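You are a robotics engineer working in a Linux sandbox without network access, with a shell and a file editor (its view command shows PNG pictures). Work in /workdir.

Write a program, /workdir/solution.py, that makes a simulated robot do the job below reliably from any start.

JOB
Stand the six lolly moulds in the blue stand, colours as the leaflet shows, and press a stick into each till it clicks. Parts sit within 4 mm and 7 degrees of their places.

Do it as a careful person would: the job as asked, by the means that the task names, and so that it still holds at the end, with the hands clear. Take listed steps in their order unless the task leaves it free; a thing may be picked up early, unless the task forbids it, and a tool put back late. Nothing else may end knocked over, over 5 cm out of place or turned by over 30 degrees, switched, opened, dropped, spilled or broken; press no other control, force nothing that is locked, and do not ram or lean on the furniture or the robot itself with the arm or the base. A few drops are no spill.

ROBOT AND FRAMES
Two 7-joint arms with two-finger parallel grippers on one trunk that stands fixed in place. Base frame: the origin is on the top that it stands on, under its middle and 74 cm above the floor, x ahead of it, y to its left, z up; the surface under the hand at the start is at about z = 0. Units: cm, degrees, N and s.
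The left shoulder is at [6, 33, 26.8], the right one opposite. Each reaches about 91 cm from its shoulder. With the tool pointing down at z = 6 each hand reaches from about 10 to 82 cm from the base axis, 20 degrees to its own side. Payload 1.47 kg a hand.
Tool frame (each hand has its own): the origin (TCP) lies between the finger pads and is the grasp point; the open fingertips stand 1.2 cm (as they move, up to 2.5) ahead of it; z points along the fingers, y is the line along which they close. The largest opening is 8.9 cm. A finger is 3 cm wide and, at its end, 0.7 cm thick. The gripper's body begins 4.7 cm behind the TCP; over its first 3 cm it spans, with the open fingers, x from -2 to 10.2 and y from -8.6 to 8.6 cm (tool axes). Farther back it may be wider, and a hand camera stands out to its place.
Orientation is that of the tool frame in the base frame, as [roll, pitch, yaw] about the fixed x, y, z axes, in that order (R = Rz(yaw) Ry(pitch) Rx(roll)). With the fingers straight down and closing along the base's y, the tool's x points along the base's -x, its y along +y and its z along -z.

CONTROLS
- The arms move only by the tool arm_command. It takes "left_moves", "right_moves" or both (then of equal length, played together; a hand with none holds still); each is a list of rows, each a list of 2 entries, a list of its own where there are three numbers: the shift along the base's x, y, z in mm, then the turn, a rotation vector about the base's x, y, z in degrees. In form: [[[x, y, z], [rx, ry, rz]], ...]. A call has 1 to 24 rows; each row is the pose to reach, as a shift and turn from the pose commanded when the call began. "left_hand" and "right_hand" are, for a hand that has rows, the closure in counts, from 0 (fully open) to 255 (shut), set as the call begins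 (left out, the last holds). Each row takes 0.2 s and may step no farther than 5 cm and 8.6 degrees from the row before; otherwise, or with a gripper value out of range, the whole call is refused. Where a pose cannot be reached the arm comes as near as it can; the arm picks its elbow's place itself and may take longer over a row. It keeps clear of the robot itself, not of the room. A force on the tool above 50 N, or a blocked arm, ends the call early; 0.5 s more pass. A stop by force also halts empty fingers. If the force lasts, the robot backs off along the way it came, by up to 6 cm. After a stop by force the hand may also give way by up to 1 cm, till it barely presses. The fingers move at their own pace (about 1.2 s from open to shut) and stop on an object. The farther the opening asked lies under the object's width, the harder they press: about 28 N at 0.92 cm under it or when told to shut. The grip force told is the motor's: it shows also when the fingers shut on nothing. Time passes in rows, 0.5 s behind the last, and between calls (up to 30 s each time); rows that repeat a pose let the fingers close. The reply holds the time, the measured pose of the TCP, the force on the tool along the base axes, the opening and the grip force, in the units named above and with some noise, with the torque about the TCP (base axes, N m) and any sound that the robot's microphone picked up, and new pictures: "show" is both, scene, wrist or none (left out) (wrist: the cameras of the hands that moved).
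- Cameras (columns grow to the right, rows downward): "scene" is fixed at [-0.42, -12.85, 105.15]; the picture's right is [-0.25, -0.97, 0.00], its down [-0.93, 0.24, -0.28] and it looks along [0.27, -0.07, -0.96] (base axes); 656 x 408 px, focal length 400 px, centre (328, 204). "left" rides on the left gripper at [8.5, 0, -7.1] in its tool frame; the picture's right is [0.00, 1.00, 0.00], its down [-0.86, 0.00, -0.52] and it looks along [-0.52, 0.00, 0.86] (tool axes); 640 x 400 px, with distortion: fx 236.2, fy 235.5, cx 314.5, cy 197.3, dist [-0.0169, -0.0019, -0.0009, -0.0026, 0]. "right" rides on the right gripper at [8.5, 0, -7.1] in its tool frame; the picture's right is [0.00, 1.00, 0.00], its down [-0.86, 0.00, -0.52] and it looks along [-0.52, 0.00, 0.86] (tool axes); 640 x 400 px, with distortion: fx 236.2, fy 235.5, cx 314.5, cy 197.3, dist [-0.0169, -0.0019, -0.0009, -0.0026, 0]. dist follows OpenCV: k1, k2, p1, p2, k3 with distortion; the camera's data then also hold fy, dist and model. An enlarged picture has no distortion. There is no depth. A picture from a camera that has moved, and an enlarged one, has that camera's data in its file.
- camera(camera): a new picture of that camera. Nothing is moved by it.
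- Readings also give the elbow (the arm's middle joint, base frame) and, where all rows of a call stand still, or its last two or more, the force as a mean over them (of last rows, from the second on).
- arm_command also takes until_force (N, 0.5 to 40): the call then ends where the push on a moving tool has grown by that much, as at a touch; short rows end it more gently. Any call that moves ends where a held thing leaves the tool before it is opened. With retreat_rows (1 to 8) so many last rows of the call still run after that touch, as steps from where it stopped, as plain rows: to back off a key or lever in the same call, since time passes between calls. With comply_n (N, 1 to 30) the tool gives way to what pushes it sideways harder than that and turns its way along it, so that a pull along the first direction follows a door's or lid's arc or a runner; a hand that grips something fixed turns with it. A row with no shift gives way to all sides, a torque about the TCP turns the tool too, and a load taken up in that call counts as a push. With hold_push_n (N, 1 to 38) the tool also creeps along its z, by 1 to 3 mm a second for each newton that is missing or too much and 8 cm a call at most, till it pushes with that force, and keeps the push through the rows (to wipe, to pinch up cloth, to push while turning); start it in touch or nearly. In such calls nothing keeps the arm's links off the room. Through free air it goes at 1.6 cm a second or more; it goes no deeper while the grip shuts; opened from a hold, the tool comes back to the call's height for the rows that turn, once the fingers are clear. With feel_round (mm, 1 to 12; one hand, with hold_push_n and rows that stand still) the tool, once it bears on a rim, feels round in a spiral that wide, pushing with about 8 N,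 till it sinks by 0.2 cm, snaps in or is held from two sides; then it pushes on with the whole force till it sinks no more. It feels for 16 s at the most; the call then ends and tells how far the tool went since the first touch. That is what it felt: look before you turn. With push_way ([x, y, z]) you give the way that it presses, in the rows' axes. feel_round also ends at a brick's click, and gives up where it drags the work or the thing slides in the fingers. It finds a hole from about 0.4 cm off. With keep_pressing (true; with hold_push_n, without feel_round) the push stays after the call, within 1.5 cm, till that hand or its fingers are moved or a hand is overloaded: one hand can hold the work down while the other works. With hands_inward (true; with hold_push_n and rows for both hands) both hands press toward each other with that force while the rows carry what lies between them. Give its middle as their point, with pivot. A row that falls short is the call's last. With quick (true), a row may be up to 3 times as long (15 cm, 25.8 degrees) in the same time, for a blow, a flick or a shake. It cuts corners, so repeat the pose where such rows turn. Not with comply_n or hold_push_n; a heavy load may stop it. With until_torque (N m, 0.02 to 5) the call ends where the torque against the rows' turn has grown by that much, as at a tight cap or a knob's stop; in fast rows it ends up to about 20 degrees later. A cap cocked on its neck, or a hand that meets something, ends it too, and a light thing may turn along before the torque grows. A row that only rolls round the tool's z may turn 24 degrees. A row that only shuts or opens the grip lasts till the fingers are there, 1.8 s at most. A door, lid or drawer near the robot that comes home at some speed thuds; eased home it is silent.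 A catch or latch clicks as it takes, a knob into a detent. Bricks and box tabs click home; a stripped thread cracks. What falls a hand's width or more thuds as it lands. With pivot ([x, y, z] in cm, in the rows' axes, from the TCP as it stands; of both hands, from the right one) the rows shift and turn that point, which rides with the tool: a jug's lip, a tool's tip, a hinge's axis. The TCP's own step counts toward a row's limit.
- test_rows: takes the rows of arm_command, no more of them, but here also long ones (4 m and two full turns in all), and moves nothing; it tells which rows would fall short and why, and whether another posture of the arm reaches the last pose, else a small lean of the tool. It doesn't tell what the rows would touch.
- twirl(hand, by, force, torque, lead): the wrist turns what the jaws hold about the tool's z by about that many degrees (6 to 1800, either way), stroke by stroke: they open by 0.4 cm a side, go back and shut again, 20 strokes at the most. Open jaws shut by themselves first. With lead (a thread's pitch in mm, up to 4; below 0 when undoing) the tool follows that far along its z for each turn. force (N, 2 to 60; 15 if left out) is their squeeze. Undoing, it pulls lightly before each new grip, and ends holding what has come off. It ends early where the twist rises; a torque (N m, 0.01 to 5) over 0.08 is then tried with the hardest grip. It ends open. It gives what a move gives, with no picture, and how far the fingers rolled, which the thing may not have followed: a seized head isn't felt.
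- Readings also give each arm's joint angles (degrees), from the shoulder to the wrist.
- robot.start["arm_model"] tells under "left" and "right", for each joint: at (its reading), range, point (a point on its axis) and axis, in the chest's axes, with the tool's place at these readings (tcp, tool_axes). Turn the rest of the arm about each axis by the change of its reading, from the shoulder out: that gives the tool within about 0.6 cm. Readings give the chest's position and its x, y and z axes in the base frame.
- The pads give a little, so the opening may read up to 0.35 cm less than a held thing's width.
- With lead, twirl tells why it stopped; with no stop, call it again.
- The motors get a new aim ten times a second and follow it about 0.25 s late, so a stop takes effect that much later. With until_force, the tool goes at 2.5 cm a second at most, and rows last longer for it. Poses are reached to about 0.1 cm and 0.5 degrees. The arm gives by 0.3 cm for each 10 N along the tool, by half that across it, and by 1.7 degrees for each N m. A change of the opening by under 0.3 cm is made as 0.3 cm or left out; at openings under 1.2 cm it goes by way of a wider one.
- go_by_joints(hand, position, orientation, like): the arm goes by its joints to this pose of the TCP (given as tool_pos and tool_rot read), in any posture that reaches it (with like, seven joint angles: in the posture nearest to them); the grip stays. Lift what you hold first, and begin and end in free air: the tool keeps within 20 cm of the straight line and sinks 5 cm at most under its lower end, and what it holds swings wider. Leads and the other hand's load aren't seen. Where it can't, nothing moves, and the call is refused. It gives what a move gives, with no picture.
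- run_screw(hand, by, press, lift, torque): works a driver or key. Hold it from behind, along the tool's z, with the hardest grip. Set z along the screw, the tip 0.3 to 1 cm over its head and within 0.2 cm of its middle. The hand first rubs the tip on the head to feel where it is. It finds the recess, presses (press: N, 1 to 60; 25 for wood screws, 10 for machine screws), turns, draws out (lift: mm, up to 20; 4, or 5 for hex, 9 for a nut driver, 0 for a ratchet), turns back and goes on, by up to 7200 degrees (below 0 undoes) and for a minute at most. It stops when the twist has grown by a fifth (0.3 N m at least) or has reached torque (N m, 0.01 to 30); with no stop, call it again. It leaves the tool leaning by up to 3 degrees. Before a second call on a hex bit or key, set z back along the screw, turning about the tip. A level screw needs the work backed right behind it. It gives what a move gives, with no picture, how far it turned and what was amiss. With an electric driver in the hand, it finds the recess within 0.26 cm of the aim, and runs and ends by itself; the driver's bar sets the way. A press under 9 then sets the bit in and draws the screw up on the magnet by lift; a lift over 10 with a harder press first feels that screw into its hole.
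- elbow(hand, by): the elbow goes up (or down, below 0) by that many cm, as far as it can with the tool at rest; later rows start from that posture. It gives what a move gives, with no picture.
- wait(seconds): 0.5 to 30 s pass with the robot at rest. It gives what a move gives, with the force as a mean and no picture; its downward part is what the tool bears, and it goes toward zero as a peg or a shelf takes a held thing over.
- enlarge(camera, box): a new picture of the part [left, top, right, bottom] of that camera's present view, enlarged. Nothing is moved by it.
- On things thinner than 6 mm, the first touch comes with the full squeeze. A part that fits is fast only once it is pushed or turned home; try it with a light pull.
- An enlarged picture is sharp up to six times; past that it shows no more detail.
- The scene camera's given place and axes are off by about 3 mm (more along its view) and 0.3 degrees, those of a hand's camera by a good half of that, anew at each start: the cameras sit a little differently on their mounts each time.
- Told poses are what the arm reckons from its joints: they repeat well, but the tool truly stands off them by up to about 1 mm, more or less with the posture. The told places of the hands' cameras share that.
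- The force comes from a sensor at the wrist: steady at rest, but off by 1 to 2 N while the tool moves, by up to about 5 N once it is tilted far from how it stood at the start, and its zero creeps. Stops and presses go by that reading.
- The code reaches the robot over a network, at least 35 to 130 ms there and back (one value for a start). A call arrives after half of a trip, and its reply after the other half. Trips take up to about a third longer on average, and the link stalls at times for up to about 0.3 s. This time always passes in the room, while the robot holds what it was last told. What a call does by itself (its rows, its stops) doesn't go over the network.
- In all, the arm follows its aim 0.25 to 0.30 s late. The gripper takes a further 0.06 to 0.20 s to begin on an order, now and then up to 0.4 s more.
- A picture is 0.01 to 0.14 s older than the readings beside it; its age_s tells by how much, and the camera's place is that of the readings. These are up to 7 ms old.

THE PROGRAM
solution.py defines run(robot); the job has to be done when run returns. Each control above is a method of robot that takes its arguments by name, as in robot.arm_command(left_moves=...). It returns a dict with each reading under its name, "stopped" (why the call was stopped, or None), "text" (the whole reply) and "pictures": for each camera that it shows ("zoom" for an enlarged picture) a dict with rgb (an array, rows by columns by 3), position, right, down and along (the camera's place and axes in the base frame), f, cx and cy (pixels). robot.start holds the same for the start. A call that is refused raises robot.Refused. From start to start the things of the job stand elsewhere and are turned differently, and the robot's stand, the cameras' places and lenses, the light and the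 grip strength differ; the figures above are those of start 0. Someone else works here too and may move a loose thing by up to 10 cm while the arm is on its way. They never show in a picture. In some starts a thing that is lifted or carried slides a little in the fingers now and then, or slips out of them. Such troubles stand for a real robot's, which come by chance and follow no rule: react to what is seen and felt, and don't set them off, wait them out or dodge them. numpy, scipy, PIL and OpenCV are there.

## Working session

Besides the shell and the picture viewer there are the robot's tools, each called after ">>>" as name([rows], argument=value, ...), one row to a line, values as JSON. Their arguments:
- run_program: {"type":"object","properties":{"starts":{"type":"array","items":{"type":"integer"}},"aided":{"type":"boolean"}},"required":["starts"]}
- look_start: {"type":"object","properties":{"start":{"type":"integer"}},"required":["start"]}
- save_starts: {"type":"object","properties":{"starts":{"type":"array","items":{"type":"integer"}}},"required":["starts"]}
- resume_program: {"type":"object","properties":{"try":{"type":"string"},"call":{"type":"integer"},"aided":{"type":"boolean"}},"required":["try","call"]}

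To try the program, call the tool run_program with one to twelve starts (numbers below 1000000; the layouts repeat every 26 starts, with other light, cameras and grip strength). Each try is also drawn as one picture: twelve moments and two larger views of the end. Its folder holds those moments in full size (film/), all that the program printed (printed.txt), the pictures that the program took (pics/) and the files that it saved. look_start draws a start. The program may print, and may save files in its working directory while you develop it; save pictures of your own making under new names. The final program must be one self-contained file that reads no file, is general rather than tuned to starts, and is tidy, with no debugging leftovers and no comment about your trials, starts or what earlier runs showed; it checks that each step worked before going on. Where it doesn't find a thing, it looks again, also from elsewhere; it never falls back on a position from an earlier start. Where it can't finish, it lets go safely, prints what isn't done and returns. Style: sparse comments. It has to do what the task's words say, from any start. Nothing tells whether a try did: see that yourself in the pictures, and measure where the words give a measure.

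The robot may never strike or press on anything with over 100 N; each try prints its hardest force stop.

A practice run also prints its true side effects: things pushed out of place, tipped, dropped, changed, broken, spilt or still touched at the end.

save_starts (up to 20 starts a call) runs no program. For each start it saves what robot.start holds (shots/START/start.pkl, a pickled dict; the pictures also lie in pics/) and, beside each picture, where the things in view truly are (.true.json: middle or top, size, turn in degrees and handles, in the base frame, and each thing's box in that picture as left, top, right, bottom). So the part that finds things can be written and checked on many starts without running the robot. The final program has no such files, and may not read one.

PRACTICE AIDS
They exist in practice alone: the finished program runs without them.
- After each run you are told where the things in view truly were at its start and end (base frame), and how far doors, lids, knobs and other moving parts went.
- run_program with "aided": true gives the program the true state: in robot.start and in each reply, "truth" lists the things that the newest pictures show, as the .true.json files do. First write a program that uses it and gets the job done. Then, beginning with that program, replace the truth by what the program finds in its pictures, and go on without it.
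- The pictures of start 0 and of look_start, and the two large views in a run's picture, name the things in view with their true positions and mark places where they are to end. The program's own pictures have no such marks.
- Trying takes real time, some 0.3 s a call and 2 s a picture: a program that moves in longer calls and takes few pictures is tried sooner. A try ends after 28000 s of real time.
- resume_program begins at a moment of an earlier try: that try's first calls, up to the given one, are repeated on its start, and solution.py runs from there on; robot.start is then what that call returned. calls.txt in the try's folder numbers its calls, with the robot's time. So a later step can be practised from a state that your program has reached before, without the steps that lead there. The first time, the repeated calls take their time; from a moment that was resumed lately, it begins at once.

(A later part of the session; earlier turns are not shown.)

```bash
cd /workdir && sed -n 1331,1833p solution.py
```

```text
            a, b = (shift(z=max(height - m[2, 3], 0)) @ m for m in (arm.aim, goal))
            sweep = arm.swing(a, b, pull)
            path = straight(arm.aim, a) + sweep + straight(b, goal)
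            if sweep and all(map(is_clear, path)) and arm.manages(path + beyond):
                if arm.reaches(path + beyond):
                    return path
                if (refusals := refusals + 1) == 3:
                    break
        return None

    def travel(self, arm, goals, width=None, onward=None):
        """Goes to the first of the goals that there is a way to, and tells whether there was one."""
        for goal in goals:
            if path := self.route(arm, goal, width or 0.0, onward):
                arm.follow(path, width=width)
                return True
        return False

    def park(self, arm):
        if not arm.parked:
            bearings, radius = ((25, 0, -15, -35), 22) if arm.side > 0 else ((-60, -35, -80, -10), 30)
            arm.parked = self.travel(arm, (arm.polar(bearing, radius, 39) for bearing in bearings))

    # ---- looking

    def sweep(self, looks):
        views = {}
        for arm in self.arms:
            if self.scene.leaflet:
                self.park(self.other(arm))
            views[arm] = [arm.look() for look in looks[arm.name] if self.travel(arm, [arm.polar(*look)], OPEN)]
            if arm.side > 0 and not self.scene.leaflet:
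                self.travel(arm, [arm.polar(-15, 20, 40)])
        return views

    def survey(self):
        scene = self.scene
        for arm in self.arms:
            high = shift(z=max(38 - arm.aim[2, 3], 0)) @ arm.aim
            near = pose(high[:3, :3], arm.polar(arm.bearing(high), 28, high[2, 3])[:3, 3])
            arm.play(straight(arm.aim, high) + straight(high, near), width=OPEN)
        views = [view for arm, own in self.sweep(FIRST_LOOKS).items() for view in arm.calibrate(own)]
        if not scene.find_fixtures(views):
            views += sum(self.sweep(FURTHER_LOOKS).values(), [])
            if not scene.find_fixtures(views):
                raise Setback("the leaflet or the stand is not to be seen")
        self.read_leaflet()
        for kind in (Mould, Stick):
            self.leads[kind] = scene.spots(kind, views)
            self.search(kind)
        if not scene.learn_flavours():
            raise Setback("three pairs of moulds are not to be seen")

    def read_leaflet(self):
        """Learns which colour each step sets and which column it ends in."""
        leaflet, arm = self.scene.leaflet, self.arms[1]
        for aside, radius in ((0, 32), (15, 28), (-15, 28), (0, 22)):
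            if not self.travel(arm, [arm.polar(arm.bearing(leaflet.pose) + aside, radius, 38, 50, -aside)], OPEN):
                continue
            view = arm.look(apply(leaflet.pose, Leaflet.loops[0]))
            moved = copy.copy(leaflet)
            if refine(moved, [view], [], (0.5, 0.5, 0.2, 0.5, 0.5, 1.5), (0.6, 0.4, 0.3)) > 0.38:
                leaflet.pose = moved.pose
            if reading := leaflet.read(view):
                by_step, by_column = reading
                self.flavours = {k: by_column[k % 3] for k in range(6)}
                self.steps[:6] = [(Mould, by_column.index(f) + row) for f in by_step for row in (0, 3)]
                return
        raise Setback("the leaflet cannot be read")

    def look_around(self, area, sides, both):
        """Close views of an area from several sides, by both hands if asked or if the first one's are poor."""
        box = corners((*area, 1, 8))
        middle, views = pose(at=box.mean(0)), []
        for arm in sorted(self.arms, key=lambda a: a.radius(middle) + 18 * (a.side > 0)):
            self.park(self.other(arm))
            for yaw, lean in sides[::-1 if arm.joints[6] * arm.side > 0 else 1]:
                tries = (34, 0, lean), (38, 25, lean), (38, -25, lean), (38, 0, -lean / 2 - 5)
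                goals = (viewpoint(middle[:3, 3], far, arm.bearing(middle) + yaw + d, slant) for far, d, slant in tries)
                if self.travel(arm, goals, OPEN):
                    views.append(arm.look(box))
            if not both and len(views) > 1 and np.mean([view.burnt.mean() for view in views]) < 0.3:
                break
        return views

    def search(self, kind):
        """Finds the parts of a kind that aren't in place yet, starting where they were last seen."""
        scene = self.scene
        spots = [part.middle for part in scene.loose[kind]] + self.leads[kind]
        for looks in (FIRST_LOOKS, FURTHER_LOOKS, None):
            for group in clusters(spots):
                if views := self.look_around(around(group, 7), kind.sides, both=looks is None):
                    scene.follow_fixtures(kind, views, group)
                    scene.find_parts(kind, views, around(group, 12))
            if looks is None or not scene.missing(kind):
                break
            views = sum(self.sweep(looks).values(), [])
            scene.follow_stand(views)
            spots = scene.spots(kind, views)
        self.leads[kind] = []
        self.stale.discard(kind)

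    def fit_held(self, arm, view, cover=()):
        """Measures how the part sits in the hand."""
        if not arm.holds():
            raise Setback(f"the {arm.part.name} has left the hand")
        part, = arm.load()
        things = self.scene.things() + list(cover)
        evidence = Evidence([view], type(part), cover)
        spread = (0.6, 0.12, 0.6) + ((1.5, 12, 2) if arm.grasp.site == "top" else (8, 15, 8))
        pivot = shift(z=1.3)
        slides = [pivot @ turn("y", a) @ inv(pivot) @ shift(x, 0, z)
                  for a, x, z in itertools.product((0, 20, -20, 45, -45), (0, 1, -1), (0, 1.2))]
        for group in (slides[:1], slides):
            guesses = [type(part)(arm.tool @ slide @ arm.in_hand) for slide in group]
            for guess in guesses:
                guess.agreement = refine(guess, [view], things, spread, (0.6, 0.35, 0.2, 0.1, 0.07), arm.tool[:3, :3])
            best = max(guesses, key=lambda g: g.agreement ** 2 * evidence.support(g))
            if best.agreement > (0.55 if cover else 0.38):
                break
        if best.agreement < 0.2 or evidence.support(best) < 1.5:
            raise Setback(f"the {part.name} is not to be seen in the hand")
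        arm.in_hand = inv(arm.tool) @ best.pose
        arm.load()

    # ---- picking up

    def pick_options(self, parts):
        """Yields (arm, part, grasp) for taking one of the parts, best first."""
        scene, options, clouds = self.scene, [], {}
        for part in parts:
            cloud = self.obstacles(part)
            clouds[part] = cloud[norm(cloud[:, :2] - part.middle[:2], axis=1) < 32]
            raised = np.vstack([part.cloud[::5] + (0, 0, z) for z in (1, 2, 3.5, 5)])
            buried = sum(other.distance(raised).min() < -0.1 for other in scene.loose[type(part)] if other is not part)
            grasps = [g for g in part.grasps() if part.pose[2, :3] @ g.pose[:3, 2] < -0.55]
            tools = part.pose @ np.reshape([g.pose for g in grasps], (-1, 4, 4))
            costs = np.array([g.cost + (180 - tilt(m)) / 25 for g, m in zip(grasps, tools)])
            costs += 4 * buried
            for miss in self.misses:
                costs += 2.5 * ((norm((tools - miss)[:, :3, 3], axis=1) < 2) & (tools[:, :3, 0] @ miss[:3, 0] > 0.8))
            for arm in self.arms:
                across = self.other(arm).radius(part.pose) < 27
                for grasp, cost in zip(grasps, costs + arm.strains_up(tools) + 0.3 * arm.parked + 4 * across):
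                    options.append((cost + min(self.finishes[arm].get(grasp, 5), 5), (arm, part, grasp)))
        for arm, part, grasp in cheapest(options, lambda o: crowding(self.room(o[1], o[2], clouds[o[1]]))):
            if (grasp in self.finishes[arm] or part.stands_from(grasp)
                    or self.next_grasps(arm, type(part), grasp.settled, grasp.width, 1)):
                yield arm, part, grasp

    def room(self, part, grasp, cloud):
        tool = part.pose @ grasp.pose
        shut, wide = hand_boxes(grasp.width), hand_boxes(grasp.opening)
        tips, body = apply(tool, both_halves([*shut[:2], *wide[:2]])), apply(tool, both_halves(wide[2:]))
        above = min(3 * (tips[:, 2].min() - self.scene.floor(tips)) - 0.1, body[:, 2].min() - 1.2)
        return min(clearance(tool, wide, cloud, 1.0), above)

    def seize(self, parts):
        """Closes a hand on one of the parts and returns that arm."""
        tried = []
        for arm, part, grasp in itertools.islice(self.pick_options(parts), 150):
            tool = part.pose @ grasp.pose
            if any(a is arm and gap(m, tool) < 2 and angle_between(m, tool) < 12 for a, m in tried):
                continue
            self.park(self.other(arm))
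            routes = (self.route(arm, tool @ shift(z=-back), grasp.opening, tool) for back in (8, 13))
            if path := next(filter(None, routes), None):
                break
            tried.append((arm, tool))
        else:
            raise Setback(f"there is no way to take a {parts[0].name}")
        arm.follow(path, width=grasp.opening)
        if not self.scene.follow_part(part, arm.look(part.cloud, 6)):
            self.misses.append(tool)
            raise Setback(f"the {part.name} no longer lies as it did")
        cloud, finishes = self.obstacles(part), self.finishes[arm]
        alike = [g for g in part.grasps() if g.site == grasp.site and (g in finishes) == (grasp in finishes)
                 and g.pose[:3, 2] @ grasp.pose[:3, 2] > 0.95 and g.pose[:3, 0] @ grasp.pose[:3, 0] > 0.9]
        costs = [g.cost + finishes.get(g, 0) + angle_between(g.pose, grasp.pose) / 30 for g in alike]
        costs += arm.strains([part.pose @ g.pose for g in alike])
        grasp = next(cheapest(zip(costs, alike), lambda g: crowding(self.room(part, g, cloud))), None)
        if grasp is None:
            self.misses.append(tool)
            raise Setback(f"there is no room for the fingers at the {part.name}")
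        self.close_on(arm, part, grasp, gap(arm.aim, part.pose @ grasp.pose))
        self.scene.loose[type(part)].remove(part)
        return arm

    def close_on(self, arm, part, grasp, back):
        tool = part.pose @ grasp.pose
        ready = tool @ shift(z=-back)
        arm.follow(straight(arm.aim, ready, 1.0) + [ready], width=grasp.opening)
        if arm.line(tool, 0.5, until_force=6):
            if gap(arm.tool, tool) > 0.4:
                self.misses.append(tool)
                arm.line(ready)
                raise Setback(f"the fingers met something on their way to the {part.name}")
            arm.line(arm.aim @ shift(z=-0.15))
        arm.grip(grasp.width - part.pinch)
        arm.part, arm.grasp, arm.in_hand = part, grasp, inv(arm.tool) @ tool @ inv(grasp.settled)
        if not arm.holds() or arm.width > grasp.width + 0.4:
            self.misses.append(tool)
            self.release(arm)
            raise Setback(f"the fingers missed the {part.name}")

    def lift(self, arm):
        free, up = (shift(z=z) @ arm.aim for z in (1.5, max(12 - arm.load()[0].lowest, 7)))
        arm.follow(straight(arm.aim, free, 0.5) + straight(free, up, 1.5))

    def release(self, arm):
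        arm.grip(max(arm.grasp.opening, arm.width + 1.2))
        arm.part = None
        free = arm.aim @ shift(z=-3)
        arm.play(straight(arm.aim, free, 1.0) + straight(free, arm.aim @ BACK_OFF))

    # ---- from hand to hand

    def next_grasps(self, giver, kind, held, width, count):
        """The best (cost, grasp) for the other hand: those that finish the step, else those that lead there."""
        own, others = ({g: g.cost + cost for g, cost in self.finishes[arm].items()}
                       for arm in (giver, self.other(giver)))
        standing = {g: g.cost + 4 for g in kind.grasps() if kind.stands_from(g)}
        found = list(itertools.islice(takes(held, width, standing | others), count))
        if len(found) < count:
            finishes = own or others
            between = {g: g.cost + 4 for g in kind.grasps() if g.site in ("body", "flange", "blade") and g.square}
            then = sorted(finishes, key=finishes.get)[:4]
            found += itertools.islice(takes(held, width, between, then), count - len(found))
        return found

    def meetings(self, giver, grasp):
        """Poses of the held part, with their costs, in which both hands reach it, leaning towards each other."""
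        hands = {giver: inv(giver.in_hand), self.other(giver): grasp.pose}
        left, right = (hands[arm] for arm in self.arms)
        own = inv(frame(right[:3, 2] - left[:3, 2], right[:3, 2] + left[:3, 2], (left[:3, 3] + right[:3, 3]) / 2))
        places, costs = [], []
        for x, y, z, yaw, lean in itertools.product((25, 32, 39), (-14, -7, 0, 7, 14), (13, 21),
                                                    (0, 22, -22, 44, -44), (0, 22, -22)):
            places.append(flat(x, y, yaw, z) @ turn("y", lean) @ turn("z", 90) @ DOWN @ own)
            costs.append(abs(x - 32) / 30 + abs(y) / 30 + (z - 13) / 12 + abs(yaw) / 80 + abs(lean) / 80
                         + max(22 - norm((x, y) - self.scene.stand.pose[:2, 3]), 0) / 10)
        for arm, hand in hands.items():
            costs += np.maximum(*(arm.strains(np.array(places) @ m) for m in (hand, hand @ BACK_OFF)))
        return zip(costs, places)

    def hand_over(self, giver):
        """Passes the part to the other hand. Returns the arm that then holds it."""
        taker, part, cloud = self.other(giver), giver.part, self.obstacles()
        self.park(taker)

        def surcharge(plan):
            grasp, place = plan
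            rooms = (clearance(place @ inv(giver.in_hand), giver.bulk(6.0), cloud),
                     clearance(place @ grasp.pose, hand_boxes(grasp.opening), cloud))
            return 0 if min(rooms) > 3 else np.inf

        grasps = self.next_grasps(giver, type(part), inv(giver.in_hand), giver.width, 16)
        plans = [(cost + more, (grasp, place)) for more, grasp in grasps for cost, place in self.meetings(giver, grasp)]
        for grasp, place in itertools.islice(cheapest(plans, surcharge), 0, 60, 4):
            goal = place @ inv(giver.in_hand)
            if self.travel(giver, [goal], onward=goal @ BACK_OFF):
                tool = giver.load()[0].pose @ grasp.pose
                if self.travel(taker, [tool @ BACK_OFF], grasp.opening, tool):
                    break
        else:
            raise Setback(f"there is no way to hand the {part.name} over")
        hand = Hand(giver.tool, giver.width)
        self.fit_held(giver, taker.look(part.cloud, 2.5), [hand])
        now = part.pose @ grasp.pose
        if gap(now, tool) > 2.5 or clearance(now, hand_boxes(grasp.opening), hand.cloud) < 0.2:
            return giver
        self.close_on(taker, part, grasp, gap(taker.aim, now))
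        self.release(giver)
        self.park(giver)
        return taker

    def pass_on(self, arm, suits):
        """Passes the part to and fro till the way that an arm holds it suits. Returns that arm."""
        for _ in range(6):
            if not suits(arm):
                arm = self.hand_over(arm)
        return arm

    # ---- putting in place

    def placings(self, arm, kind, k, grasps):
        """The (cost, grasp, tool's pose) with which the arm can put a part so held into seat k, best first."""
        seat = self.scene.seat(kind, k)
        cloud = np.vstack([t.cloud for t in self.scene.things() if norm((t.pose - seat)[:2, 3]) > 2])
        cloud = cloud[norm(cloud[:, :2] - seat[:2, 3], axis=1) < 25]
        ways = [(g, seat @ m @ g.settled) for g in grasps if g.site == "top" for m in (np.eye(4), HALF_TURN)]
        tools = np.reshape([tool for _, tool in ways], (-1, 4, 4))
        found = [(strain + crowding(clearance(tool, hand_boxes(grasp.opening), cloud, 1.0) - 0.3), grasp, tool)
                 for (grasp, tool), strain in zip(ways, arm.strains_up(tools)) if strain < np.inf]
        found = [(cost + 2 * self.snags[arm, kind, k], grasp, tool) for cost, grasp, tool in found if cost < 10]
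        return sorted(found, key=lambda way: way[0])

    def ways_in(self, arm, k):
        return self.placings(arm, type(arm.part), k, [replace(arm.grasp, settled=inv(arm.in_hand))])

    def aim_at(self, arm, k):
        """Hovers over seat k and returns the tool's pose that puts the held part there."""
        scene, part = self.scene, arm.part
        kind = type(part)
        for aside in (0, 4, -4, 0):
            seat = scene.seat(kind, k)
            ways = sorted(self.ways_in(arm, k), key=lambda way: way[0] + angle_between(way[2], arm.aim) / 400)
            hovers = ((HOVER @ tool @ shift(y=y), tool) for _, _, tool in ways for y in dict.fromkeys((aside, 0)))
            if not any(self.travel(arm, [hover], onward=tool) for hover, tool in hovers):
                self.snags[arm, kind, k] += 1
                raise Setback(f"there is no way to put the {part.name} in")
            view = arm.look(np.vstack([scene.stand.cloud, arm.load()[0].cloud, seat[:3, 3]]), 1)
            self.fit_held(arm, view)
            if not scene.follow_stand([view], [part]):
                arm.line(shift(z=10) @ arm.aim)
                if not scene.follow_stand([arm.look()], arm.load()):
                    raise Setback("the stand is not where it was")
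            elif gap(seat, scene.seat(kind, k)) < 1.5 and angle_between(nearer_flip(seat, part.pose), part.pose) < 8:
                if kind is Mould:
                    return nearer_flip(scene.seat(Mould, k), part.pose) @ inv(arm.in_hand)
                if mould := scene.seen_in_seat(Mould, k, view, [part]):
                    return nearer_flip(mould.pose @ Stick.seat, part.pose) @ inv(arm.in_hand)
        self.snags[arm, kind, k] += 1
        raise Setback(f"the {part.name} cannot be lined up with its place")

    def insert(self, arm, k):
        kind = type(arm.part)
        for aside in (0, 0, 0.2, -0.2):
            goal = self.aim_at(arm, k) @ shift(aside)
            above = shift(z=arm.aim[2, 3] - goal[2, 3]) @ goal
            arm.follow(straight(arm.aim, above, 1.0) + straight(above, shift(z=kind.depth + 2.5) @ goal, 1.5))
            if not arm.line(shift(z=0.8) @ goal, 0.42, until_force=5):
                arm.line(shift(z=-0.8) @ goal, 0.08, until_force=4, loaded=True)
            if not arm.clicked and (abs(arm.tool[2, 3] - goal[2, 3]) > kind.short or not arm.holds()):
                self.fit_held(arm, arm.look(arm.load()[0].cloud, 2.5))
            height = (arm.load()[0].pose - self.scene.seat(kind, k))[2, 3]
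            if arm.clicked or -0.7 < height < kind.short:
                return
            arm.line(above, 1.5)
        raise Setback(f"the {kind.name} does not go in")

    def press(self, arm):
        """Pushes ever harder till the stick clicks. Between the pushes it is let go, to settle in the opening."""
        poised = arm.aim
        for n, force in enumerate((13, 24, 32, 39)):
            if n and not arm.clicked:
                arm.grip(arm.grasp.opening)
                arm.line(shift(z=min(arm.aim[2, 3] - poised[2, 3], 0)) @ poised)
                arm.grip(0)
            if not arm.clicked:
                arm.line(shift(z=-2.0) @ arm.aim, 0.1, until_force=force, loaded=True)
        self.release(arm)
        if not arm.clicked:
            raise Setback("the stick did not click")

    def confirm(self, arm, kind, k):
        scene = self.scene
        view = arm.look(np.vstack([scene.stand.cloud, kind(scene.seat(kind, k)).cloud]), 1)
        scene.follow_stand([view], [kind(scene.seat(kind, k))])
        if not scene.seen_in_seat(kind, k, view):
            raise Setback(f"the {kind.name} is not to be seen in its place")
        scene.done[kind].add(k)

    def put_down(self, arm):
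        """Sets what the hand holds on a bare patch within reach of both arms."""
        part, cloud = arm.part, self.obstacles()
        self.park(self.other(arm))
        tool = pose(inv(arm.in_hand)[:3, :3]) if part.stands_from(arm.grasp) else DOWN
        height = max(-apply(tool @ arm.in_hand, np.vstack(part.hulls))[:, 2].min(), fingertip(arm.width))
        low = cloud[cloud[:, 2] < 20][::5, :2]
        goals, costs = [], []
        for x, y in itertools.product(range(14, 50, 3), range(-21, 22, 3)):
            cost = max(10 - norm(low - (x, y), axis=1).min(), 0) + max(a.radius(shift(x, y)) for a in self.arms) / 15
            goals += [flat(x, y, yaw, height) @ tool for yaw in range(0, 360, 90)]
            costs += [cost] * 4
        for index in np.argsort(costs + arm.strains_up(goals))[:40]:
            if self.travel(arm, [HOVER @ goals[index]], onward=goals[index]):
                break
        if not arm.line(shift(z=height + 2 - arm.aim[2, 3]) @ arm.aim, 0.6, until_force=5):
            arm.line(shift(z=-3) @ arm.aim, 0.15, until_force=3, loaded=True)
        self.leads[type(part)].append(arm.load()[0].middle)
        self.stale.add(type(part))
        self.release(arm)

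    # ---- the whole

    def fits(self, part, k):
        return isinstance(part, Stick) or self.scene.flavour(part) == self.flavours[k]

    def at_home(self, part, k):
        """Whether a part stands in seat k as it should, though a stick may still need pressing."""
        return self.fits(part, k) and self.scene.sits(part, k, 3 if isinstance(part, Stick) else 1)

    def strays(self):
        """The parts of one kind that lie on the stand where they don't belong."""
        for parts in self.scene.loose.values():
            if found := [p for p in parts if self.scene.on_stand(p) and not any(self.at_home(p, k) for k in range(6))]:
                return found
        return []

    def clear_stand(self):
        """Moves a stray part to the table. If that keeps failing, the nearest bare mould goes first to make room."""
        scene, parts = self.scene, self.strays()
        self.stale.add(type(parts[0]))
        bare = {k: parts[0].distance(Mould(scene.seat(Mould, k)).cloud).min()
                for k in scene.done[Mould] - scene.done[Stick]}
        if self.fumbles > 1 and min(bare.values(), default=np.inf) < 4:
            k = min(bare, key=bare.get)
            parts = [scene.unseat(k, self.flavours[k])]
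            self.stale.add(Mould)
            self.fumbles = 0
        self.fumbles += 1
        kind = type(parts[0])
        finishes = {g: 0 for g in kind.grasps() if kind is Stick or kind.stands_from(g)}
        self.finishes = dict.fromkeys(self.arms, finishes)
        arm = self.seize(parts)
        self.lift(arm)
        self.put_down(self.pass_on(arm, lambda holder: holder.grasp in finishes))
        self.fumbles = 0

    def do_step(self, kind, k):
        """Fills seat k, or else puts a part down where it is easier to take for that."""
        scene = self.scene
        there = [p for p in scene.loose[kind] if self.at_home(p, k)]
        if there and (kind is Mould or k in self.snapped):
            scene.loose[kind].remove(there[0])
            scene.done[kind].add(k)
            return
        parts = there or [p for p in scene.loose[kind]
                          if self.fits(p, k) and not any(self.at_home(p, j) for j in range(6))]
        if not parts:
            raise Setback(f"no {kind.name} for this place is to be seen")
        self.finishes = {arm: {grasp: cost for cost, grasp, _ in self.placings(arm, kind, k, kind.grasps())[::-1]}
                         for arm in self.arms}
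        for arm in self.arms:
            arm.clicked = False
        arm = self.seize(parts)
        if not there:
            self.lift(arm)
            arm = self.pass_on(arm, lambda holder: kind.stands_from(holder.grasp) or self.ways_in(holder, k))
            if not self.ways_in(arm, k):
                self.put_down(arm)
                return
            self.insert(arm, k)
        self.leads[kind].append(scene.seat(kind, k)[:3, 3])
        if kind is Stick:
            self.press(arm)
            self.snapped.add(k)
        else:
            self.release(arm)
        self.confirm(arm, kind, k)
        self.leads[kind].pop()

    def let_go(self):
        for arm in self.arms:
            if arm.part:
                arm.grip(None)
                if arm.grips():
                    self.put_down(arm)
                else:
                    self.leads[type(arm.part)].append(arm.load()[0].middle)
                    arm.part = None

    def attempt(self, action, *details, times=1):
        """Tells whether the action went through."""
        for _ in range(times):
            try:
                action(*details)
                return True
            except self.troubles as trouble:
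                print(f"Setback: {trouble}.")
        return False

    def work(self):
        failures, clearings = Counter(), 0
        while sum(failures.values()) < 32:
            steps = [(kind, k) for kind, k in self.todo()
                     if failures[kind, k] < 10 and (kind is Mould or k in self.scene.done[Mould])]
            if not steps:
                break
            for kind in (Mould, Stick):
                if kind in self.stale:
                    self.attempt(self.search, kind)
            if clearings < 16 and self.strays():
                clearings += 1
                self.attempt(self.clear_stand)
            else:
                kind, k = min(steps, key=lambda step: (step[0] is Stick, failures[step] // 5))
                if not self.attempt(self.do_step, kind, k):
                    self.stale.add(kind)
                failures[kind, k] += k not in self.scene.done[kind]
            self.attempt(self.let_go, times=3)


def run(robot):
    job = Job(robot)
    if job.attempt(job.survey, times=2):
        job.work()
    for arm in job.arms:
        job.attempt(job.park, arm, times=2)
    for kind, k in job.todo():
        row, column = ("back", "front")[k // 3], ("left", "middle", "right")[k % 3]
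        print(f"Not done: the {kind.name} in the {row} row, {column}.")
```

>>> run_program(starts=[300,301,302,303,304,305,306,307,308,309,310,311])

```text
start 300: the program ran to its end; ended at 1232 s after 620 calls; force stops 0; side effects: none; picture: runs/036_start300/film.png
truly, at the start (base frame, cm): lolly stand middle [25.1, -28.9, 1.8], turned -85.0 degrees; carrot lolly mould middle [31.2, -2.2, 4.5], turned -93.0 degrees; mango lolly mould middle [31.4, -8.2, 4.5], turned -19.0 degrees; berry lolly mould middle [33.1, 3.1, 4.5], turned 174.0 degrees; carrot lolly mould middle [20.7, -9.0, 4.5], turned -93.0 degrees; mango lolly mould middle [24.4, 5.1, 4.5], turned 138.0 degrees; lolly stick middle [13.0, -48.1, 2.1], turned -105.0 degrees; lolly stick middle [31.1, -49.0, 6.0], turned 83.0 degrees; lolly stick middle [34.6, -61.9, 2.6], turned 172.0 degrees; lolly stick middle [21.0, -49.7, 6.0], turned -87.0 degrees; lolly stick middle [21.4, -57.2, 6.0], turned -87.0 degrees; lolly stick middle [21.7, -64.7, 6.0], turned -87.0 degrees; smoothie lollies leaflet middle [50.9, -25.2, 13.3], turned -87.0 degrees; white mould tray middle [26.2, -1.9, 0.7], turned -93.0 degrees; white stick tray middle [26.3, -56.9, 3.1], turned -87.0 degrees
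truly, at the end (base frame, cm): lolly stand middle [25.2, -28.9, 1.8], turned -85.0 degrees; carrot lolly mould middle [28.2, -21.4, 4.8], turned -85.0 degrees; mango lolly mould middle [28.8, -28.6, 4.8], turned -85.0 degrees; berry lolly mould middle [29.4, -35.8, 4.8], turned -85.0 degrees; carrot lolly mould middle [20.9, -22.0, 4.8], turned 94.0 degrees; mango lolly mould middle [21.6, -29.1, 4.8], turned -85.0 degrees; berry lolly mould middle [22.1, -36.4, 4.8], turned 95.0 degrees; lolly stick middle [22.1, -36.4, 7.9], turned -86.0 degrees; lolly stick middle [28.8, -28.6, 7.9], turned 95.0 degrees; lolly stick middle [21.6, -29.1, 7.9], turned 95.0 degrees; lolly stick middle [20.9, -22.0, 7.9], turned 94.0 degrees; lolly stick middle [29.4, -35.8, 7.9], turned -85.0 degrees; lolly stick middle [28.2, -21.4, 7.9], turned -85.0 degrees; white stick tray middle [26.5, -56.9, 3.1], turned -87.0 degrees
Setback: the mould has left the hand.
Setback: the mould has left the hand.
Setback: no mould for this place is to be seen.
Setback: the stick has left the hand.
Setback: the stick no longer lies as it did.
Setback: the stick has left the hand.

start 301: the program ran to its end; ended at 684 s after 346 calls; force stops 0; side effects: none; picture: runs/036_start301/film.png
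truly, at the start (base frame, cm): lolly stand middle [38.7, -29.0, 1.8], turned 84.0 degrees; carrot lolly mould middle [40.2, -0.7, 4.5], turned -87.0 degrees; mango lolly mould middle [40.5, -8.2, 4.5], turned -87.0 degrees; berry lolly mould middle [39.8, 6.8, 4.5], turned -87.0 degrees; carrot lolly mould middle [34.8, -8.5, 4.5], turned 114.0 degrees; mango lolly mould middle [28.5, -9.5, 4.5], turned 93.0 degrees; berry lolly mould middle [30.2, -1.2, 4.5], turned -87.0 degrees; lolly stick middle [37.6, -48.3, 2.5], turned -160.0 degrees; lolly stick middle [40.8, -56.5, 6.0], turned -90.0 degrees; lolly stick middle [40.8, -64.0, 6.0], turned -90.0 degrees; lolly stick middle [23.0, -47.2, 2.1], turned -87.0 degrees; lolly stick middle [26.8, -56.0, 2.6], turned 129.0 degrees; lolly stick middle [34.1, -60.8, 2.6], turned -91.0 degrees; white mould tray middle [35.2, -0.9, 0.7], turned -87.0 degrees; smoothie lollies leaflet middle [61.2, -23.2, 13.3], turned -91.0 degrees; white stick tray middle [35.8, -56.5, 3.1], turned -90.0 degrees
truly, at the end (base frame, cm): lolly stand middle [38.7, -29.1, 1.8], turned 84.0 degrees; carrot lolly mould middle [43.0, -22.4, 4.8], turned -96.0 degrees; mango lolly mould middle [42.3, -29.6, 4.8], turned -96.0 degrees; berry lolly mould middle [34.4, -35.9, 4.8], turned -96.0 degrees; carrot lolly mould middle [36.0, -21.6, 4.8], turned 84.0 degrees; mango lolly mould middle [35.2, -28.8, 4.8], turned 84.0 degrees; berry lolly mould middle [41.5, -36.7, 4.8], turned -96.0 degrees; lolly stick middle [34.4, -35.9, 7.9], turned 84.0 degrees; lolly stick middle [42.3, -29.6, 7.9], turned -96.0 degrees; lolly stick middle [43.0, -22.4, 7.9], turned -96.0 degrees; lolly stick middle [35.2, -28.8, 7.9], turned 85.0 degrees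; lolly stick middle [36.0, -21.6, 7.9], turned 84.0 degrees; lolly stick middle [41.5, -36.7, 7.9], turned -96.0 degrees; white stick tray middle [35.8, -56.5, 3.1], turned -90.0 degrees

start 302: the program ran to its end; ended at 645 s after 330 calls; force stops 0; side effects: none; picture: runs/036_start302/film.png
truly, at the start (base frame, cm): lolly stand middle [33.9, -27.6, 1.8], turned 153.0 degrees; carrot lolly mould middle [42.4, -1.5, 4.5], turned -91.0 degrees; mango lolly mould middle [42.3, -9.0, 4.5], turned -91.0 degrees; berry lolly mould middle [44.0, 8.0, 4.5], turned 139.0 degrees; carrot lolly mould middle [37.8, -1.0, 4.5], turned -83.0 degrees; mango lolly mould middle [20.6, 1.5, 4.0], turned -42.0 degrees; berry lolly mould middle [30.3, 3.2, 4.5], turned -132.0 degrees; lolly stick middle [40.0, -49.5, 6.0], turned -95.0 degrees; lolly stick middle [39.4, -57.0, 6.0], turned -95.0 degrees; lolly stick middle [34.8, -66.3, 2.6], turned 1.0 degrees; lolly stick middle [32.1, -45.8, 3.1], turned 83.0 degrees; lolly stick middle [26.0, -50.0, 2.6], turned 63.0 degrees; lolly stick middle [28.8, -63.6, 6.0], turned -95.0 degrees; white mould tray middle [37.4, -1.4, 0.7], turned -91.0 degrees; white stick tray middle [34.4, -56.6, 3.1], turned -95.0 degrees; smoothie lollies leaflet middle [61.6, -33.2, 13.3], turned -95.0 degrees
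truly, at the end (base frame, cm): lolly stand middle [33.9, -27.6, 1.8], turned 153.0 degrees; carrot lolly mould middle [25.9, -27.6, 4.8], turned 153.0 degrees; mango lolly mould middle [35.6, -24.4, 4.8], turned -27.0 degrees; berry lolly mould middle [38.7, -34.1, 4.8], turned 153.0 degrees; carrot lolly mould middle [29.2, -21.2, 4.8], turned 153.0 degrees; mango lolly mould middle [32.3, -30.8, 4.8], turned 154.0 degrees; berry lolly mould middle [42.1, -27.6, 4.8], turned 153.0 degrees; lolly stick middle [29.2, -21.2, 7.9], turned -27.0 degrees; lolly stick middle [42.1, -27.6, 7.9], turned -26.0 degrees; lolly stick middle [25.9, -27.6, 7.9], turned -27.0 degrees; lolly stick middle [32.3, -30.8, 7.9], turned 153.0 degrees; lolly stick middle [38.7, -34.1, 7.9], turned 153.0 degrees; lolly stick middle [35.6, -24.4, 7.9], turned -27.0 degrees; white stick tray middle [34.4, -56.6, 3.1], turned -95.0 degrees

start 303: the program ran to its end; ended at 740 s after 378 calls; force stops 0; side effects: none; picture: runs/036_start303/film.png
truly, at the start (base frame, cm): lolly stand middle [34.0, -32.0, 1.8], turned -20.0 degrees; carrot lolly mould middle [41.9, -0.4, 4.5], turned -86.0 degrees; mango lolly mould middle [44.3, -9.0, 4.5], turned -13.0 degrees; berry lolly mould middle [40.4, 6.7, 4.5], turned 114.0 degrees; carrot lolly mould middle [21.1, -5.1, 4.0], turned 83.0 degrees; mango lolly mould middle [30.1, -2.8, 4.5], turned 110.0 degrees; berry lolly mould middle [38.0, -10.6, 4.5], turned 98.0 degrees; lolly stick middle [21.3, -54.1, 2.1], turned 16.0 degrees; lolly stick middle [40.8, -56.5, 6.0], turned -90.0 degrees; lolly stick middle [40.8, -48.9, 6.0], turned 75.0 degrees; lolly stick middle [30.8, -49.0, 6.0], turned -90.0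 degrees; lolly stick middle [34.0, -55.2, 2.6], turned 160.0 degrees; lolly stick middle [27.6, -61.3, 2.6], turned 15.0 degrees; white mould tray middle [37.0, -0.7, 0.7], turned -86.0 degrees; smoothie lollies leaflet middle [61.7, -31.6, 13.3], turned -87.0 degrees
truly, at the end (base frame, cm): lolly stand middle [34.0, -32.0, 1.8], turned -20.0 degrees; carrot lolly mould middle [28.5, -26.1, 4.8], turned -20.0 degrees; mango lolly mould middle [35.3, -28.6, 4.8], turned -20.0 degrees; berry lolly mould middle [42.1, -31.0, 4.8], turned -20.0 degrees; carrot lolly mould middle [26.1, -32.9, 4.8], turned -20.0 degrees; mango lolly mould middle [32.9, -35.3, 4.8], turned -20.0 degrees; berry lolly mould middle [39.6, -37.8, 4.8], turned -20.0 degrees; lolly stick middle [26.1, -32.9, 7.9], turned 160.0 degrees; lolly stick middle [28.5, -26.1, 7.9], turned -20.0 degrees; lolly stick middle [35.3, -28.6, 7.9], turned -21.0 degrees; lolly stick middle [42.1, -31.0, 7.9], turned -20.0 degrees; lolly stick middle [32.9, -35.3, 7.9], turned -20.0 degrees; lolly stick middle [39.6, -37.8, 7.9], turned 160.0 degrees; white stick tray middle [35.8, -56.5, 3.1], turned -90.0 degrees

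start 304: the program ran to its end; ended at 621 s after 322 calls; force stops 0; side effects: none; picture: runs/036_start304/film.png
truly, at the start (base frame, cm): lolly stand middle [36.4, -28.5, 1.8], turned -92.0 degrees; carrot lolly mould middle [40.6, -1.1, 4.5], turned -87.0 degrees; mango lolly mould middle [45.0, -8.4, 4.5], turned -94.0 degrees; berry lolly mould middle [40.2, 6.4, 4.5], turned -87.0 degrees; carrot lolly mould middle [33.8, 4.4, 4.5], turned -55.0 degrees; mango lolly mould middle [27.1, 3.5, 4.5], turned -137.0 degrees; berry lolly mould middle [33.7, -3.4, 4.5], turned 5.0 degrees; lolly stick middle [39.7, -47.9, 6.0], turned -88.0 degrees; lolly stick middle [39.9, -55.4, 6.0], turned -88.0 degrees; lolly stick middle [40.1, -62.9, 6.0], turned -88.0 degrees; lolly stick middle [25.2, -46.5, 2.6], turned 107.0 degrees; lolly stick middle [27.3, -53.6, 2.6], turned -169.0 degrees; lolly stick middle [23.0, -63.7, 2.8], turned -51.0 degrees; white stick tray middle [34.9, -55.5, 3.1], turned -88.0 degrees; white mould tray middle [35.6, -1.3, 0.7], turned -87.0 degrees; smoothie lollies leaflet middle [62.6, -30.1, 13.3], turned -89.0 degrees
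truly, at the end (base frame, cm): lolly stand middle [36.4, -28.5, 1.8], turned -92.0 degrees; carrot lolly mould middle [40.3, -21.5, 4.8], turned -92.0 degrees; mango lolly mould middle [32.9, -28.4, 4.8], turned -92.0 degrees; berry lolly mould middle [39.8, -35.9, 4.8], turned -92.0 degrees; carrot lolly mould middle [33.1, -21.2, 4.8], turned -92.0 degrees; mango lolly mould middle [40.0, -28.7, 4.8], turned -92.0 degrees; berry lolly mould middle [32.6, -35.6, 4.8], turned 88.0 degrees; lolly stick middle [39.8, -35.9, 7.9], turned -92.0 degrees; lolly stick middle [40.3, -21.5, 7.9], turned -92.0 degrees; lolly stick middle [40.0, -28.7, 7.9], turned -92.0 degrees; lolly stick middle [32.6, -35.6, 7.9], turned 87.0 degrees; lolly stick middle [33.1, -21.2, 7.9], turned 88.0 degrees; lolly stick middle [32.9, -28.4, 7.9], turned 88.0 degrees; white stick tray middle [34.9, -55.5, 3.1], turned -88.0 degrees

start 305: the program ran to its end; ended at 859 s after 422 calls; force stops 0; side effects: none; picture: runs/036_start305/film.png
truly, at the start (base frame, cm): lolly stand middle [38.9, -28.6, 1.8], turned -78.0 degrees; carrot lolly mould middle [45.2, -1.3, 4.5], turned 94.0 degrees; mango lolly mould middle [41.1, -9.0, 4.5], turned -90.0 degrees; berry lolly mould middle [44.0, 7.9, 4.5], turned -131.0 degrees; carrot lolly mould middle [34.1, -8.4, 4.5], turned 1.0 degrees; mango lolly mould middle [20.6, 0.7, 4.0], turned -155.0 degrees; berry lolly mould middle [38.0, 2.0, 4.5], turned 61.0 degrees; lolly stick middle [43.5, -48.9, 2.5], turned 151.0 degrees; lolly stick middle [37.3, -57.0, 2.6], turned -24.0 degrees; lolly stick middle [35.7, -65.7, 2.5], turned -41.0 degrees; lolly stick middle [22.4, -52.4, 2.1], turned -39.0 degrees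; lolly stick middle [30.8, -56.5, 6.0], turned -90.0 degrees; lolly stick middle [26.7, -62.6, 2.6], turned 123.0 degrees; white mould tray middle [36.1, -1.5, 0.7], turned -90.0 degrees; white stick tray middle [35.8, -56.5, 3.1], turned -90.0 degrees; smoothie lollies leaflet middle [61.1, -26.4, 13.3], turned -87.0 degrees
truly, at the end (base frame, cm): lolly stand middle [38.9, -28.7, 1.8], turned -78.0 degrees; carrot lolly mould middle [33.9, -22.4, 4.8], turned 102.0 degrees; mango lolly mould middle [35.4, -29.4, 4.8], turned -77.0 degrees; berry lolly mould middle [44.0, -34.9, 4.8], turned -78.0 degrees; carrot lolly mould middle [40.9, -20.9, 4.8], turned -78.0 degrees; mango lolly mould middle [42.5, -27.9, 4.8], turned -78.0 degrees; berry lolly mould middle [37.0, -36.5, 4.8], turned 102.0 degrees; lolly stick middle [44.0, -34.9, 7.9], turned 102.0 degrees; lolly stick middle [37.0, -36.5, 7.9], turned 102.0 degrees; lolly stick middle [35.4, -29.4, 7.9], turned 102.0 degrees; lolly stick middle [33.9, -22.4, 7.9], turned 103.0 degrees; lolly stick middle [40.9, -20.9, 7.9], turned -77.0 degrees; lolly stick middle [42.5, -27.9, 7.9], turned 103.0 degrees; white stick tray middle [35.8, -56.5, 3.1], turned -90.0 degrees
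Setback: the mould has left the hand.

start 306: the program ran to its end; ended at 558 s after 296 calls; force stops 0; side effects: none; picture: runs/036_start306/film.png
truly, at the start (base frame, cm): lolly stand middle [39.3, -28.3, 1.8], turned -92.0 degrees; carrot lolly mould middle [43.7, -2.7, 4.5], turned 44.0 degrees; mango lolly mould middle [44.1, -11.1, 4.5], turned -90.0 degrees; berry lolly mould middle [41.8, 4.9, 4.5], turned -47.0 degrees; carrot lolly mould middle [36.9, -3.0, 4.5], turned -31.0 degrees; mango lolly mould middle [21.0, -1.5, 4.0], turned 33.0 degrees; berry lolly mould middle [19.5, 6.1, 4.0], turned 28.0 degrees; lolly stick middle [42.0, -46.7, 2.5], turned -145.0 degrees; lolly stick middle [40.8, -56.5, 6.0], turned -90.0 degrees; lolly stick middle [40.8, -64.0, 6.0], turned -90.0 degrees; lolly stick middle [32.4, -45.4, 2.7], turned -174.0 degrees; lolly stick middle [30.8, -56.5, 6.0], turned -90.0 degrees; lolly stick middle [30.8, -64.0, 6.0], turned -90.0 degrees; white stick tray middle [35.8, -56.5, 3.1], turned -90.0 degrees; smoothie lollies leaflet middle [59.6, -22.0, 13.3], turned -90.0 degrees; white mould tray middle [35.8, -1.5, 0.7], turned -90.0 degrees
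truly, at the end (base frame, cm): lolly stand middle [39.3, -28.4, 1.8], turned -92.0 degrees; carrot lolly mould middle [36.0, -21.1, 4.8], turned 89.0 degrees; mango lolly mould middle [35.7, -28.3, 4.8], turned -92.0 degrees; berry lolly mould middle [35.5, -35.5, 4.8], turned -92.0 degrees; carrot lolly mould middle [43.2, -21.4, 4.8], turned -92.0 degrees; mango lolly mould middle [43.0, -28.5, 4.8], turned 88.0 degrees; berry lolly mould middle [42.7, -35.8, 4.8], turned 88.0 degrees; lolly stick middle [35.5, -35.5, 7.9], turned 88.0 degrees; lolly stick middle [42.7, -35.8, 7.9], turned -91.0 degrees; lolly stick middle [43.0, -28.5, 7.9], turned -93.0 degrees; lolly stick middle [35.7, -28.3, 7.9], turned 88.0 degrees; lolly stick middle [36.0, -21.1, 7.9], turned -91.0 degrees; lolly stick middle [43.2, -21.4, 7.9], turned -91.0 degrees; white stick tray middle [35.9, -56.6, 3.1], turned -90.0 degrees

start 307: the program ran to its end; ended at 741 s after 391 calls; force stops 0; side effects: none; picture: runs/036_start307/film.png
truly, at the start (base frame, cm): lolly stand middle [38.4, -19.4, 1.8], turned -83.0 degrees; carrot lolly mould middle [42.4, 6.5, 4.5], turned 77.0 degrees; mango lolly mould middle [25.7, -6.9, 4.0], turned -41.0 degrees; berry lolly mould middle [43.5, 19.8, 4.5], turned -37.0 degrees; carrot lolly mould middle [19.4, 0.1, 4.0], turned -88.0 degrees; mango lolly mould middle [37.3, 0.1, 4.5], turned -7.0 degrees; berry lolly mould middle [19.1, 9.0, 4.0], turned -25.0 degrees; lolly stick middle [37.7, -37.0, 2.6], turned 99.0 degrees; lolly stick middle [37.3, -46.6, 2.6], turned -45.0 degrees; lolly stick middle [40.8, -54.0, 6.0], turned -90.0 degrees; lolly stick middle [22.1, -39.0, 2.1], turned -17.0 degrees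; lolly stick middle [30.8, -46.5, 6.0], turned -90.0 degrees; lolly stick middle [26.2, -55.6, 2.5], turned 57.0 degrees; smoothie lollies leaflet middle [60.0, -17.3, 13.3], turned -89.0 degrees; white mould tray middle [36.5, 10.3, 0.7], turned -88.0 degrees; white stick tray middle [35.8, -46.5, 3.1], turned -90.0 degrees
truly, at the end (base frame, cm): lolly stand middle [38.4, -19.5, 1.8], turned -83.0 degrees; carrot lolly mould middle [41.1, -12.0, 4.8], turned 97.0 degrees; mango lolly mould middle [34.9, -20.0, 4.8], turned -83.0 degrees; berry lolly mould middle [35.7, -27.2, 4.8], turned -83.0 degrees; carrot lolly mould middle [34.0, -12.7, 4.8], turned -83.0 degrees; mango lolly mould middle [42.0, -19.2, 4.8], turned -83.0 degrees; berry lolly mould middle [42.8, -26.3, 4.8], turned -83.0 degrees; lolly stick middle [42.8, -26.3, 7.9], turned 97.0 degrees; lolly stick middle [34.9, -20.0, 7.9], turned 97.0 degrees; lolly stick middle [41.1, -12.0, 7.9], turned -83.0 degrees; lolly stick middle [35.7, -27.2, 7.9], turned 97.0 degrees; lolly stick middle [42.0, -19.2, 7.9], turned -82.0 degrees; lolly stick middle [34.0, -12.7, 7.9], turned 97.0 degrees; white stick tray middle [35.8, -46.6, 3.1], turned -90.0 degrees
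Setback: the stick has left the hand.

start 308: the program ran to its end; ended at 908 s after 477 calls; force stops 0; side effects: none; picture: runs/036_start308/film.png
truly, at the start (base frame, cm): lolly stand middle [37.8, -29.0, 1.8], turned -90.0 degrees; carrot lolly mould middle [42.1, -3.6, 4.5], turned 176.0 degrees; mango lolly mould middle [25.5, -18.4, 4.0], turned -140.0 degrees; berry lolly mould middle [40.8, 6.0, 4.5], turned -90.0 degrees; carrot lolly mould middle [27.6, -7.0, 4.5], turned -16.0 degrees; mango lolly mould middle [19.5, 1.1, 4.0], turned 94.0 degrees; berry lolly mould middle [35.3, -3.7, 4.5], turned 154.0 degrees; lolly stick middle [36.7, -47.4, 2.5], turned 139.0 degrees; lolly stick middle [42.6, -54.2, 2.5], turned 80.0 degrees; lolly stick middle [37.2, -65.1, 2.6], turned -143.0 degrees; lolly stick middle [43.8, -45.4, 2.7], turned -180.0 degrees; lolly stick middle [26.0, -54.1, 2.7], turned -91.0 degrees; lolly stick middle [30.8, -64.0, 6.0], turned -90.0 degrees; white mould tray middle [35.8, -1.5, 0.7], turned -90.0 degrees; white stick tray middle [35.8, -56.5, 3.1], turned -90.0 degrees; smoothie lollies leaflet middle [60.1, -22.1, 13.3], turned -90.0 degrees
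truly, at the end (base frame, cm): lolly stand middle [37.8, -29.0, 1.8], turned -90.0 degrees; carrot lolly mould middle [41.5, -21.8, 4.8], turned 90.0 degrees; mango lolly mould middle [34.2, -29.0, 4.8], turned -90.0 degrees; berry lolly mould middle [34.2, -36.1, 4.8], turned -90.0 degrees; carrot lolly mould middle [34.3, -21.9, 4.8], turned -90.0 degrees; mango lolly mould middle [41.5, -29.0, 4.8], turned 90.0 degrees; berry lolly mould middle [41.4, -36.2, 4.8], turned 90.0 degrees; lolly stick middle [41.4, -36.2, 7.9], turned 90.0 degrees; lolly stick middle [34.2, -36.1, 7.9], turned -90.0 degrees; lolly stick middle [34.2, -29.0, 7.9], turned 90.0 degrees; lolly stick middle [34.3, -21.9, 7.9], turned 90.0 degrees; lolly stick middle [41.5, -29.0, 7.9], turned 90.0 degrees; lolly stick middle [41.5, -21.8, 7.9], turned -90.0 degrees; white stick tray middle [35.8, -56.5, 3.1], turned -90.0 degrees
Setback: the stick has left the hand.

start 309: the program ran to its end; ended at 887 s after 454 calls; force stops 0; side effects: none; picture: runs/036_start309/film.png
truly, at the start (base frame, cm): lolly stand middle [34.5, -27.6, 1.8], turned 13.0 degrees; carrot lolly mould middle [40.8, -1.5, 4.5], turned -90.0 degrees; mango lolly mould middle [44.0, -8.2, 4.5], turned 65.0 degrees; berry lolly mould middle [44.0, 5.7, 4.5], turned -163.0 degrees; carrot lolly mould middle [34.5, -5.4, 4.5], turned -88.0 degrees; mango lolly mould middle [29.1, 2.6, 4.5], turned 25.0 degrees; lolly stick middle [28.5, -60.1, 2.6], turned -7.0 degrees; lolly stick middle [37.8, -55.3, 2.6], turned -176.0 degrees; lolly stick middle [40.8, -64.0, 6.0], turned -90.0 degrees; lolly stick middle [34.1, -47.3, 2.6], turned 71.0 degrees; lolly stick middle [21.9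, -52.2, 2.1], turned -11.0 degrees; lolly stick middle [33.0, -67.6, 2.7], turned 0.0 degrees; white stick tray middle [35.8, -56.5, 3.1], turned -90.0 degrees; white mould tray middle [35.8, -1.5, 0.7], turned -90.0 degrees; smoothie lollies leaflet middle [59.2, -29.7, 13.3], turned -87.0 degrees
truly, at the end (base frame, cm): lolly stand middle [34.5, -27.6, 1.8], turned 13.0 degrees; carrot lolly mould middle [40.8, -22.6, 4.8], turned -167.0 degrees; mango lolly mould middle [33.7, -24.1, 4.8], turned 13.0 degrees; berry lolly mould middle [28.3, -32.8, 4.8], turned 13.0 degrees; carrot lolly mould middle [42.4, -29.6, 4.8], turned -167.0 degrees; mango lolly mould middle [35.4, -31.2, 4.8], turned 13.0 degrees; berry lolly mould middle [26.6, -25.7, 4.8], turned 13.0 degrees; lolly stick middle [26.6, -25.7, 7.9], turned 13.0 degrees; lolly stick middle [40.8, -22.6, 7.9], turned -167.0 degrees; lolly stick middle [42.4, -29.6, 7.9], turned 14.0 degrees; lolly stick middle [28.3, -32.8, 7.9], turned 13.0 degrees; lolly stick middle [33.7, -24.1, 7.9], turned -166.0 degrees; lolly stick middle [35.4, -31.2, 7.9], turned -167.0 degrees; white stick tray middle [35.8, -56.5, 3.1], turned -90.0 degrees
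Setback: the mould has left the hand.
Setback: the mould has left the hand.

start 310: the program ran to its end; ended at 623 s after 330 calls; force stops 0; side effects: none; picture: runs/036_start310/film.png
truly, at the start (base frame, cm): lolly stand middle [36.2, -28.8, 1.8], turned -126.0 degrees; carrot lolly mould middle [39.7, -4.7, 4.5], turned 109.0 degrees; mango lolly mould middle [40.2, -11.5, 4.5], turned 8.0 degrees; berry lolly mould middle [44.3, 3.8, 4.5], turned -119.0 degrees; carrot lolly mould middle [33.5, -9.7, 4.5], turned 101.0 degrees; mango lolly mould middle [34.7, 4.6, 4.5], turned -156.0 degrees; berry lolly mould middle [20.0, -8.6, 4.0], turned -22.0 degrees; lolly stick middle [40.6, -49.2, 6.0], turned -87.0 degrees; lolly stick middle [41.0, -56.7, 6.0], turned -87.0 degrees; lolly stick middle [41.3, -64.2, 6.0], turned -87.0 degrees; lolly stick middle [34.2, -52.9, 2.6], turned 102.0 degrees; lolly stick middle [30.0, -61.8, 2.5], turned -105.0 degrees; lolly stick middle [22.9, -53.9, 2.1], turned -105.0 degrees; white mould tray middle [35.8, -1.5, 0.7], turned -90.0 degrees; white stick tray middle [36.0, -56.9, 3.1], turned -87.0 degrees; smoothie lollies leaflet middle [61.1, -26.1, 13.3], turned -91.0 degrees
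truly, at the end (base frame, cm): lolly stand middle [36.2, -28.8, 1.8], turned -126.0 degrees; carrot lolly mould middle [43.3, -25.1, 4.8], turned 54.0 degrees; mango lolly mould middle [33.2, -26.7, 4.8], turned 54.0 degrees; berry lolly mould middle [34.9, -36.8, 4.8], turned -126.0 degrees; carrot lolly mould middle [37.4, -20.9, 4.8], turned 54.0 degrees; mango lolly mould middle [39.2, -31.0, 4.8], turned -126.0 degrees; berry lolly mould middle [29.0, -32.5, 4.8], turned 54.0 degrees; lolly stick middle [43.3, -25.1, 7.9], turned 54.0 degrees; lolly stick middle [39.2, -31.0, 7.9], turned -125.0 degrees; lolly stick middle [34.9, -36.8, 7.9], turned -126.0 degrees; lolly stick middle [37.4, -20.9, 7.9], turned -126.0 degrees; lolly stick middle [29.0, -32.5, 7.9], turned -127.0 degrees; lolly stick middle [33.2, -26.7, 7.9], turned 55.0 degrees; white stick tray middle [36.0, -56.9, 3.1], turned -87.0 degrees

start 311: the program ran to its end; ended at 770 s after 394 calls; force stops 0; side effects: none; picture: runs/036_start311/film.png
truly, at the start (base frame, cm): lolly stand middle [37.7, -28.6, 1.8], turned -87.0 degrees; carrot lolly mould middle [40.0, -2.2, 4.5], turned 177.0 degrees; mango lolly mould middle [40.8, -9.0, 4.5], turned -90.0 degrees; berry lolly mould middle [40.8, 6.0, 4.5], turned -90.0 degrees; carrot lolly mould middle [30.1, -2.8, 4.5], turned -46.0 degrees; mango lolly mould middle [20.5, 5.8, 4.0], turned 17.0 degrees; berry lolly mould middle [20.1, -9.6, 4.0], turned 47.0 degrees; lolly stick middle [21.9, -49.8, 1.8], turned 62.0 degrees; lolly stick middle [40.7, -53.5, 2.6], turned -126.0 degrees; lolly stick middle [36.5, -63.9, 2.6], turned -50.0 degrees; lolly stick middle [33.4, -46.5, 2.6], turned 47.0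 degrees; lolly stick middle [34.4, -57.2, 2.6], turned 10.0 degrees; lolly stick middle [26.9, -64.6, 2.6], turned 52.0 degrees; white mould tray middle [35.8, -1.5, 0.7], turned -90.0 degrees; smoothie lollies leaflet middle [61.9, -25.9, 13.3], turned -90.0 degrees
truly, at the end (base frame, cm): lolly stand middle [37.7, -28.7, 1.8], turned -87.0 degrees; carrot lolly mould middle [41.0, -21.3, 4.8], turned 93.0 degrees; mango lolly mould middle [41.3, -28.5, 4.8], turned -87.0 degrees; berry lolly mould middle [41.6, -35.7, 4.8], turned -87.0 degrees; carrot lolly mould middle [33.8, -21.7, 4.8], turned -87.0 degrees; mango lolly mould middle [34.2, -28.9, 4.8], turned 93.0 degrees; berry lolly mould middle [34.5, -36.1, 4.8], turned 93.0 degrees; lolly stick middle [41.3, -28.5, 7.9], turned 92.0 degrees; lolly stick middle [34.5, -36.1, 7.9], turned 92.0 degrees; lolly stick middle [34.2, -28.9, 7.9], turned 93.0 degrees; lolly stick middle [41.6, -35.7, 7.9], turned 93.0 degrees; lolly stick middle [33.8, -21.7, 7.9], turned 93.0 degrees; lolly stick middle [41.0, -21.3, 7.9], turned 94.0 degrees; white stick tray middle [35.8, -56.5, 3.1], turned -90.0 degrees
```

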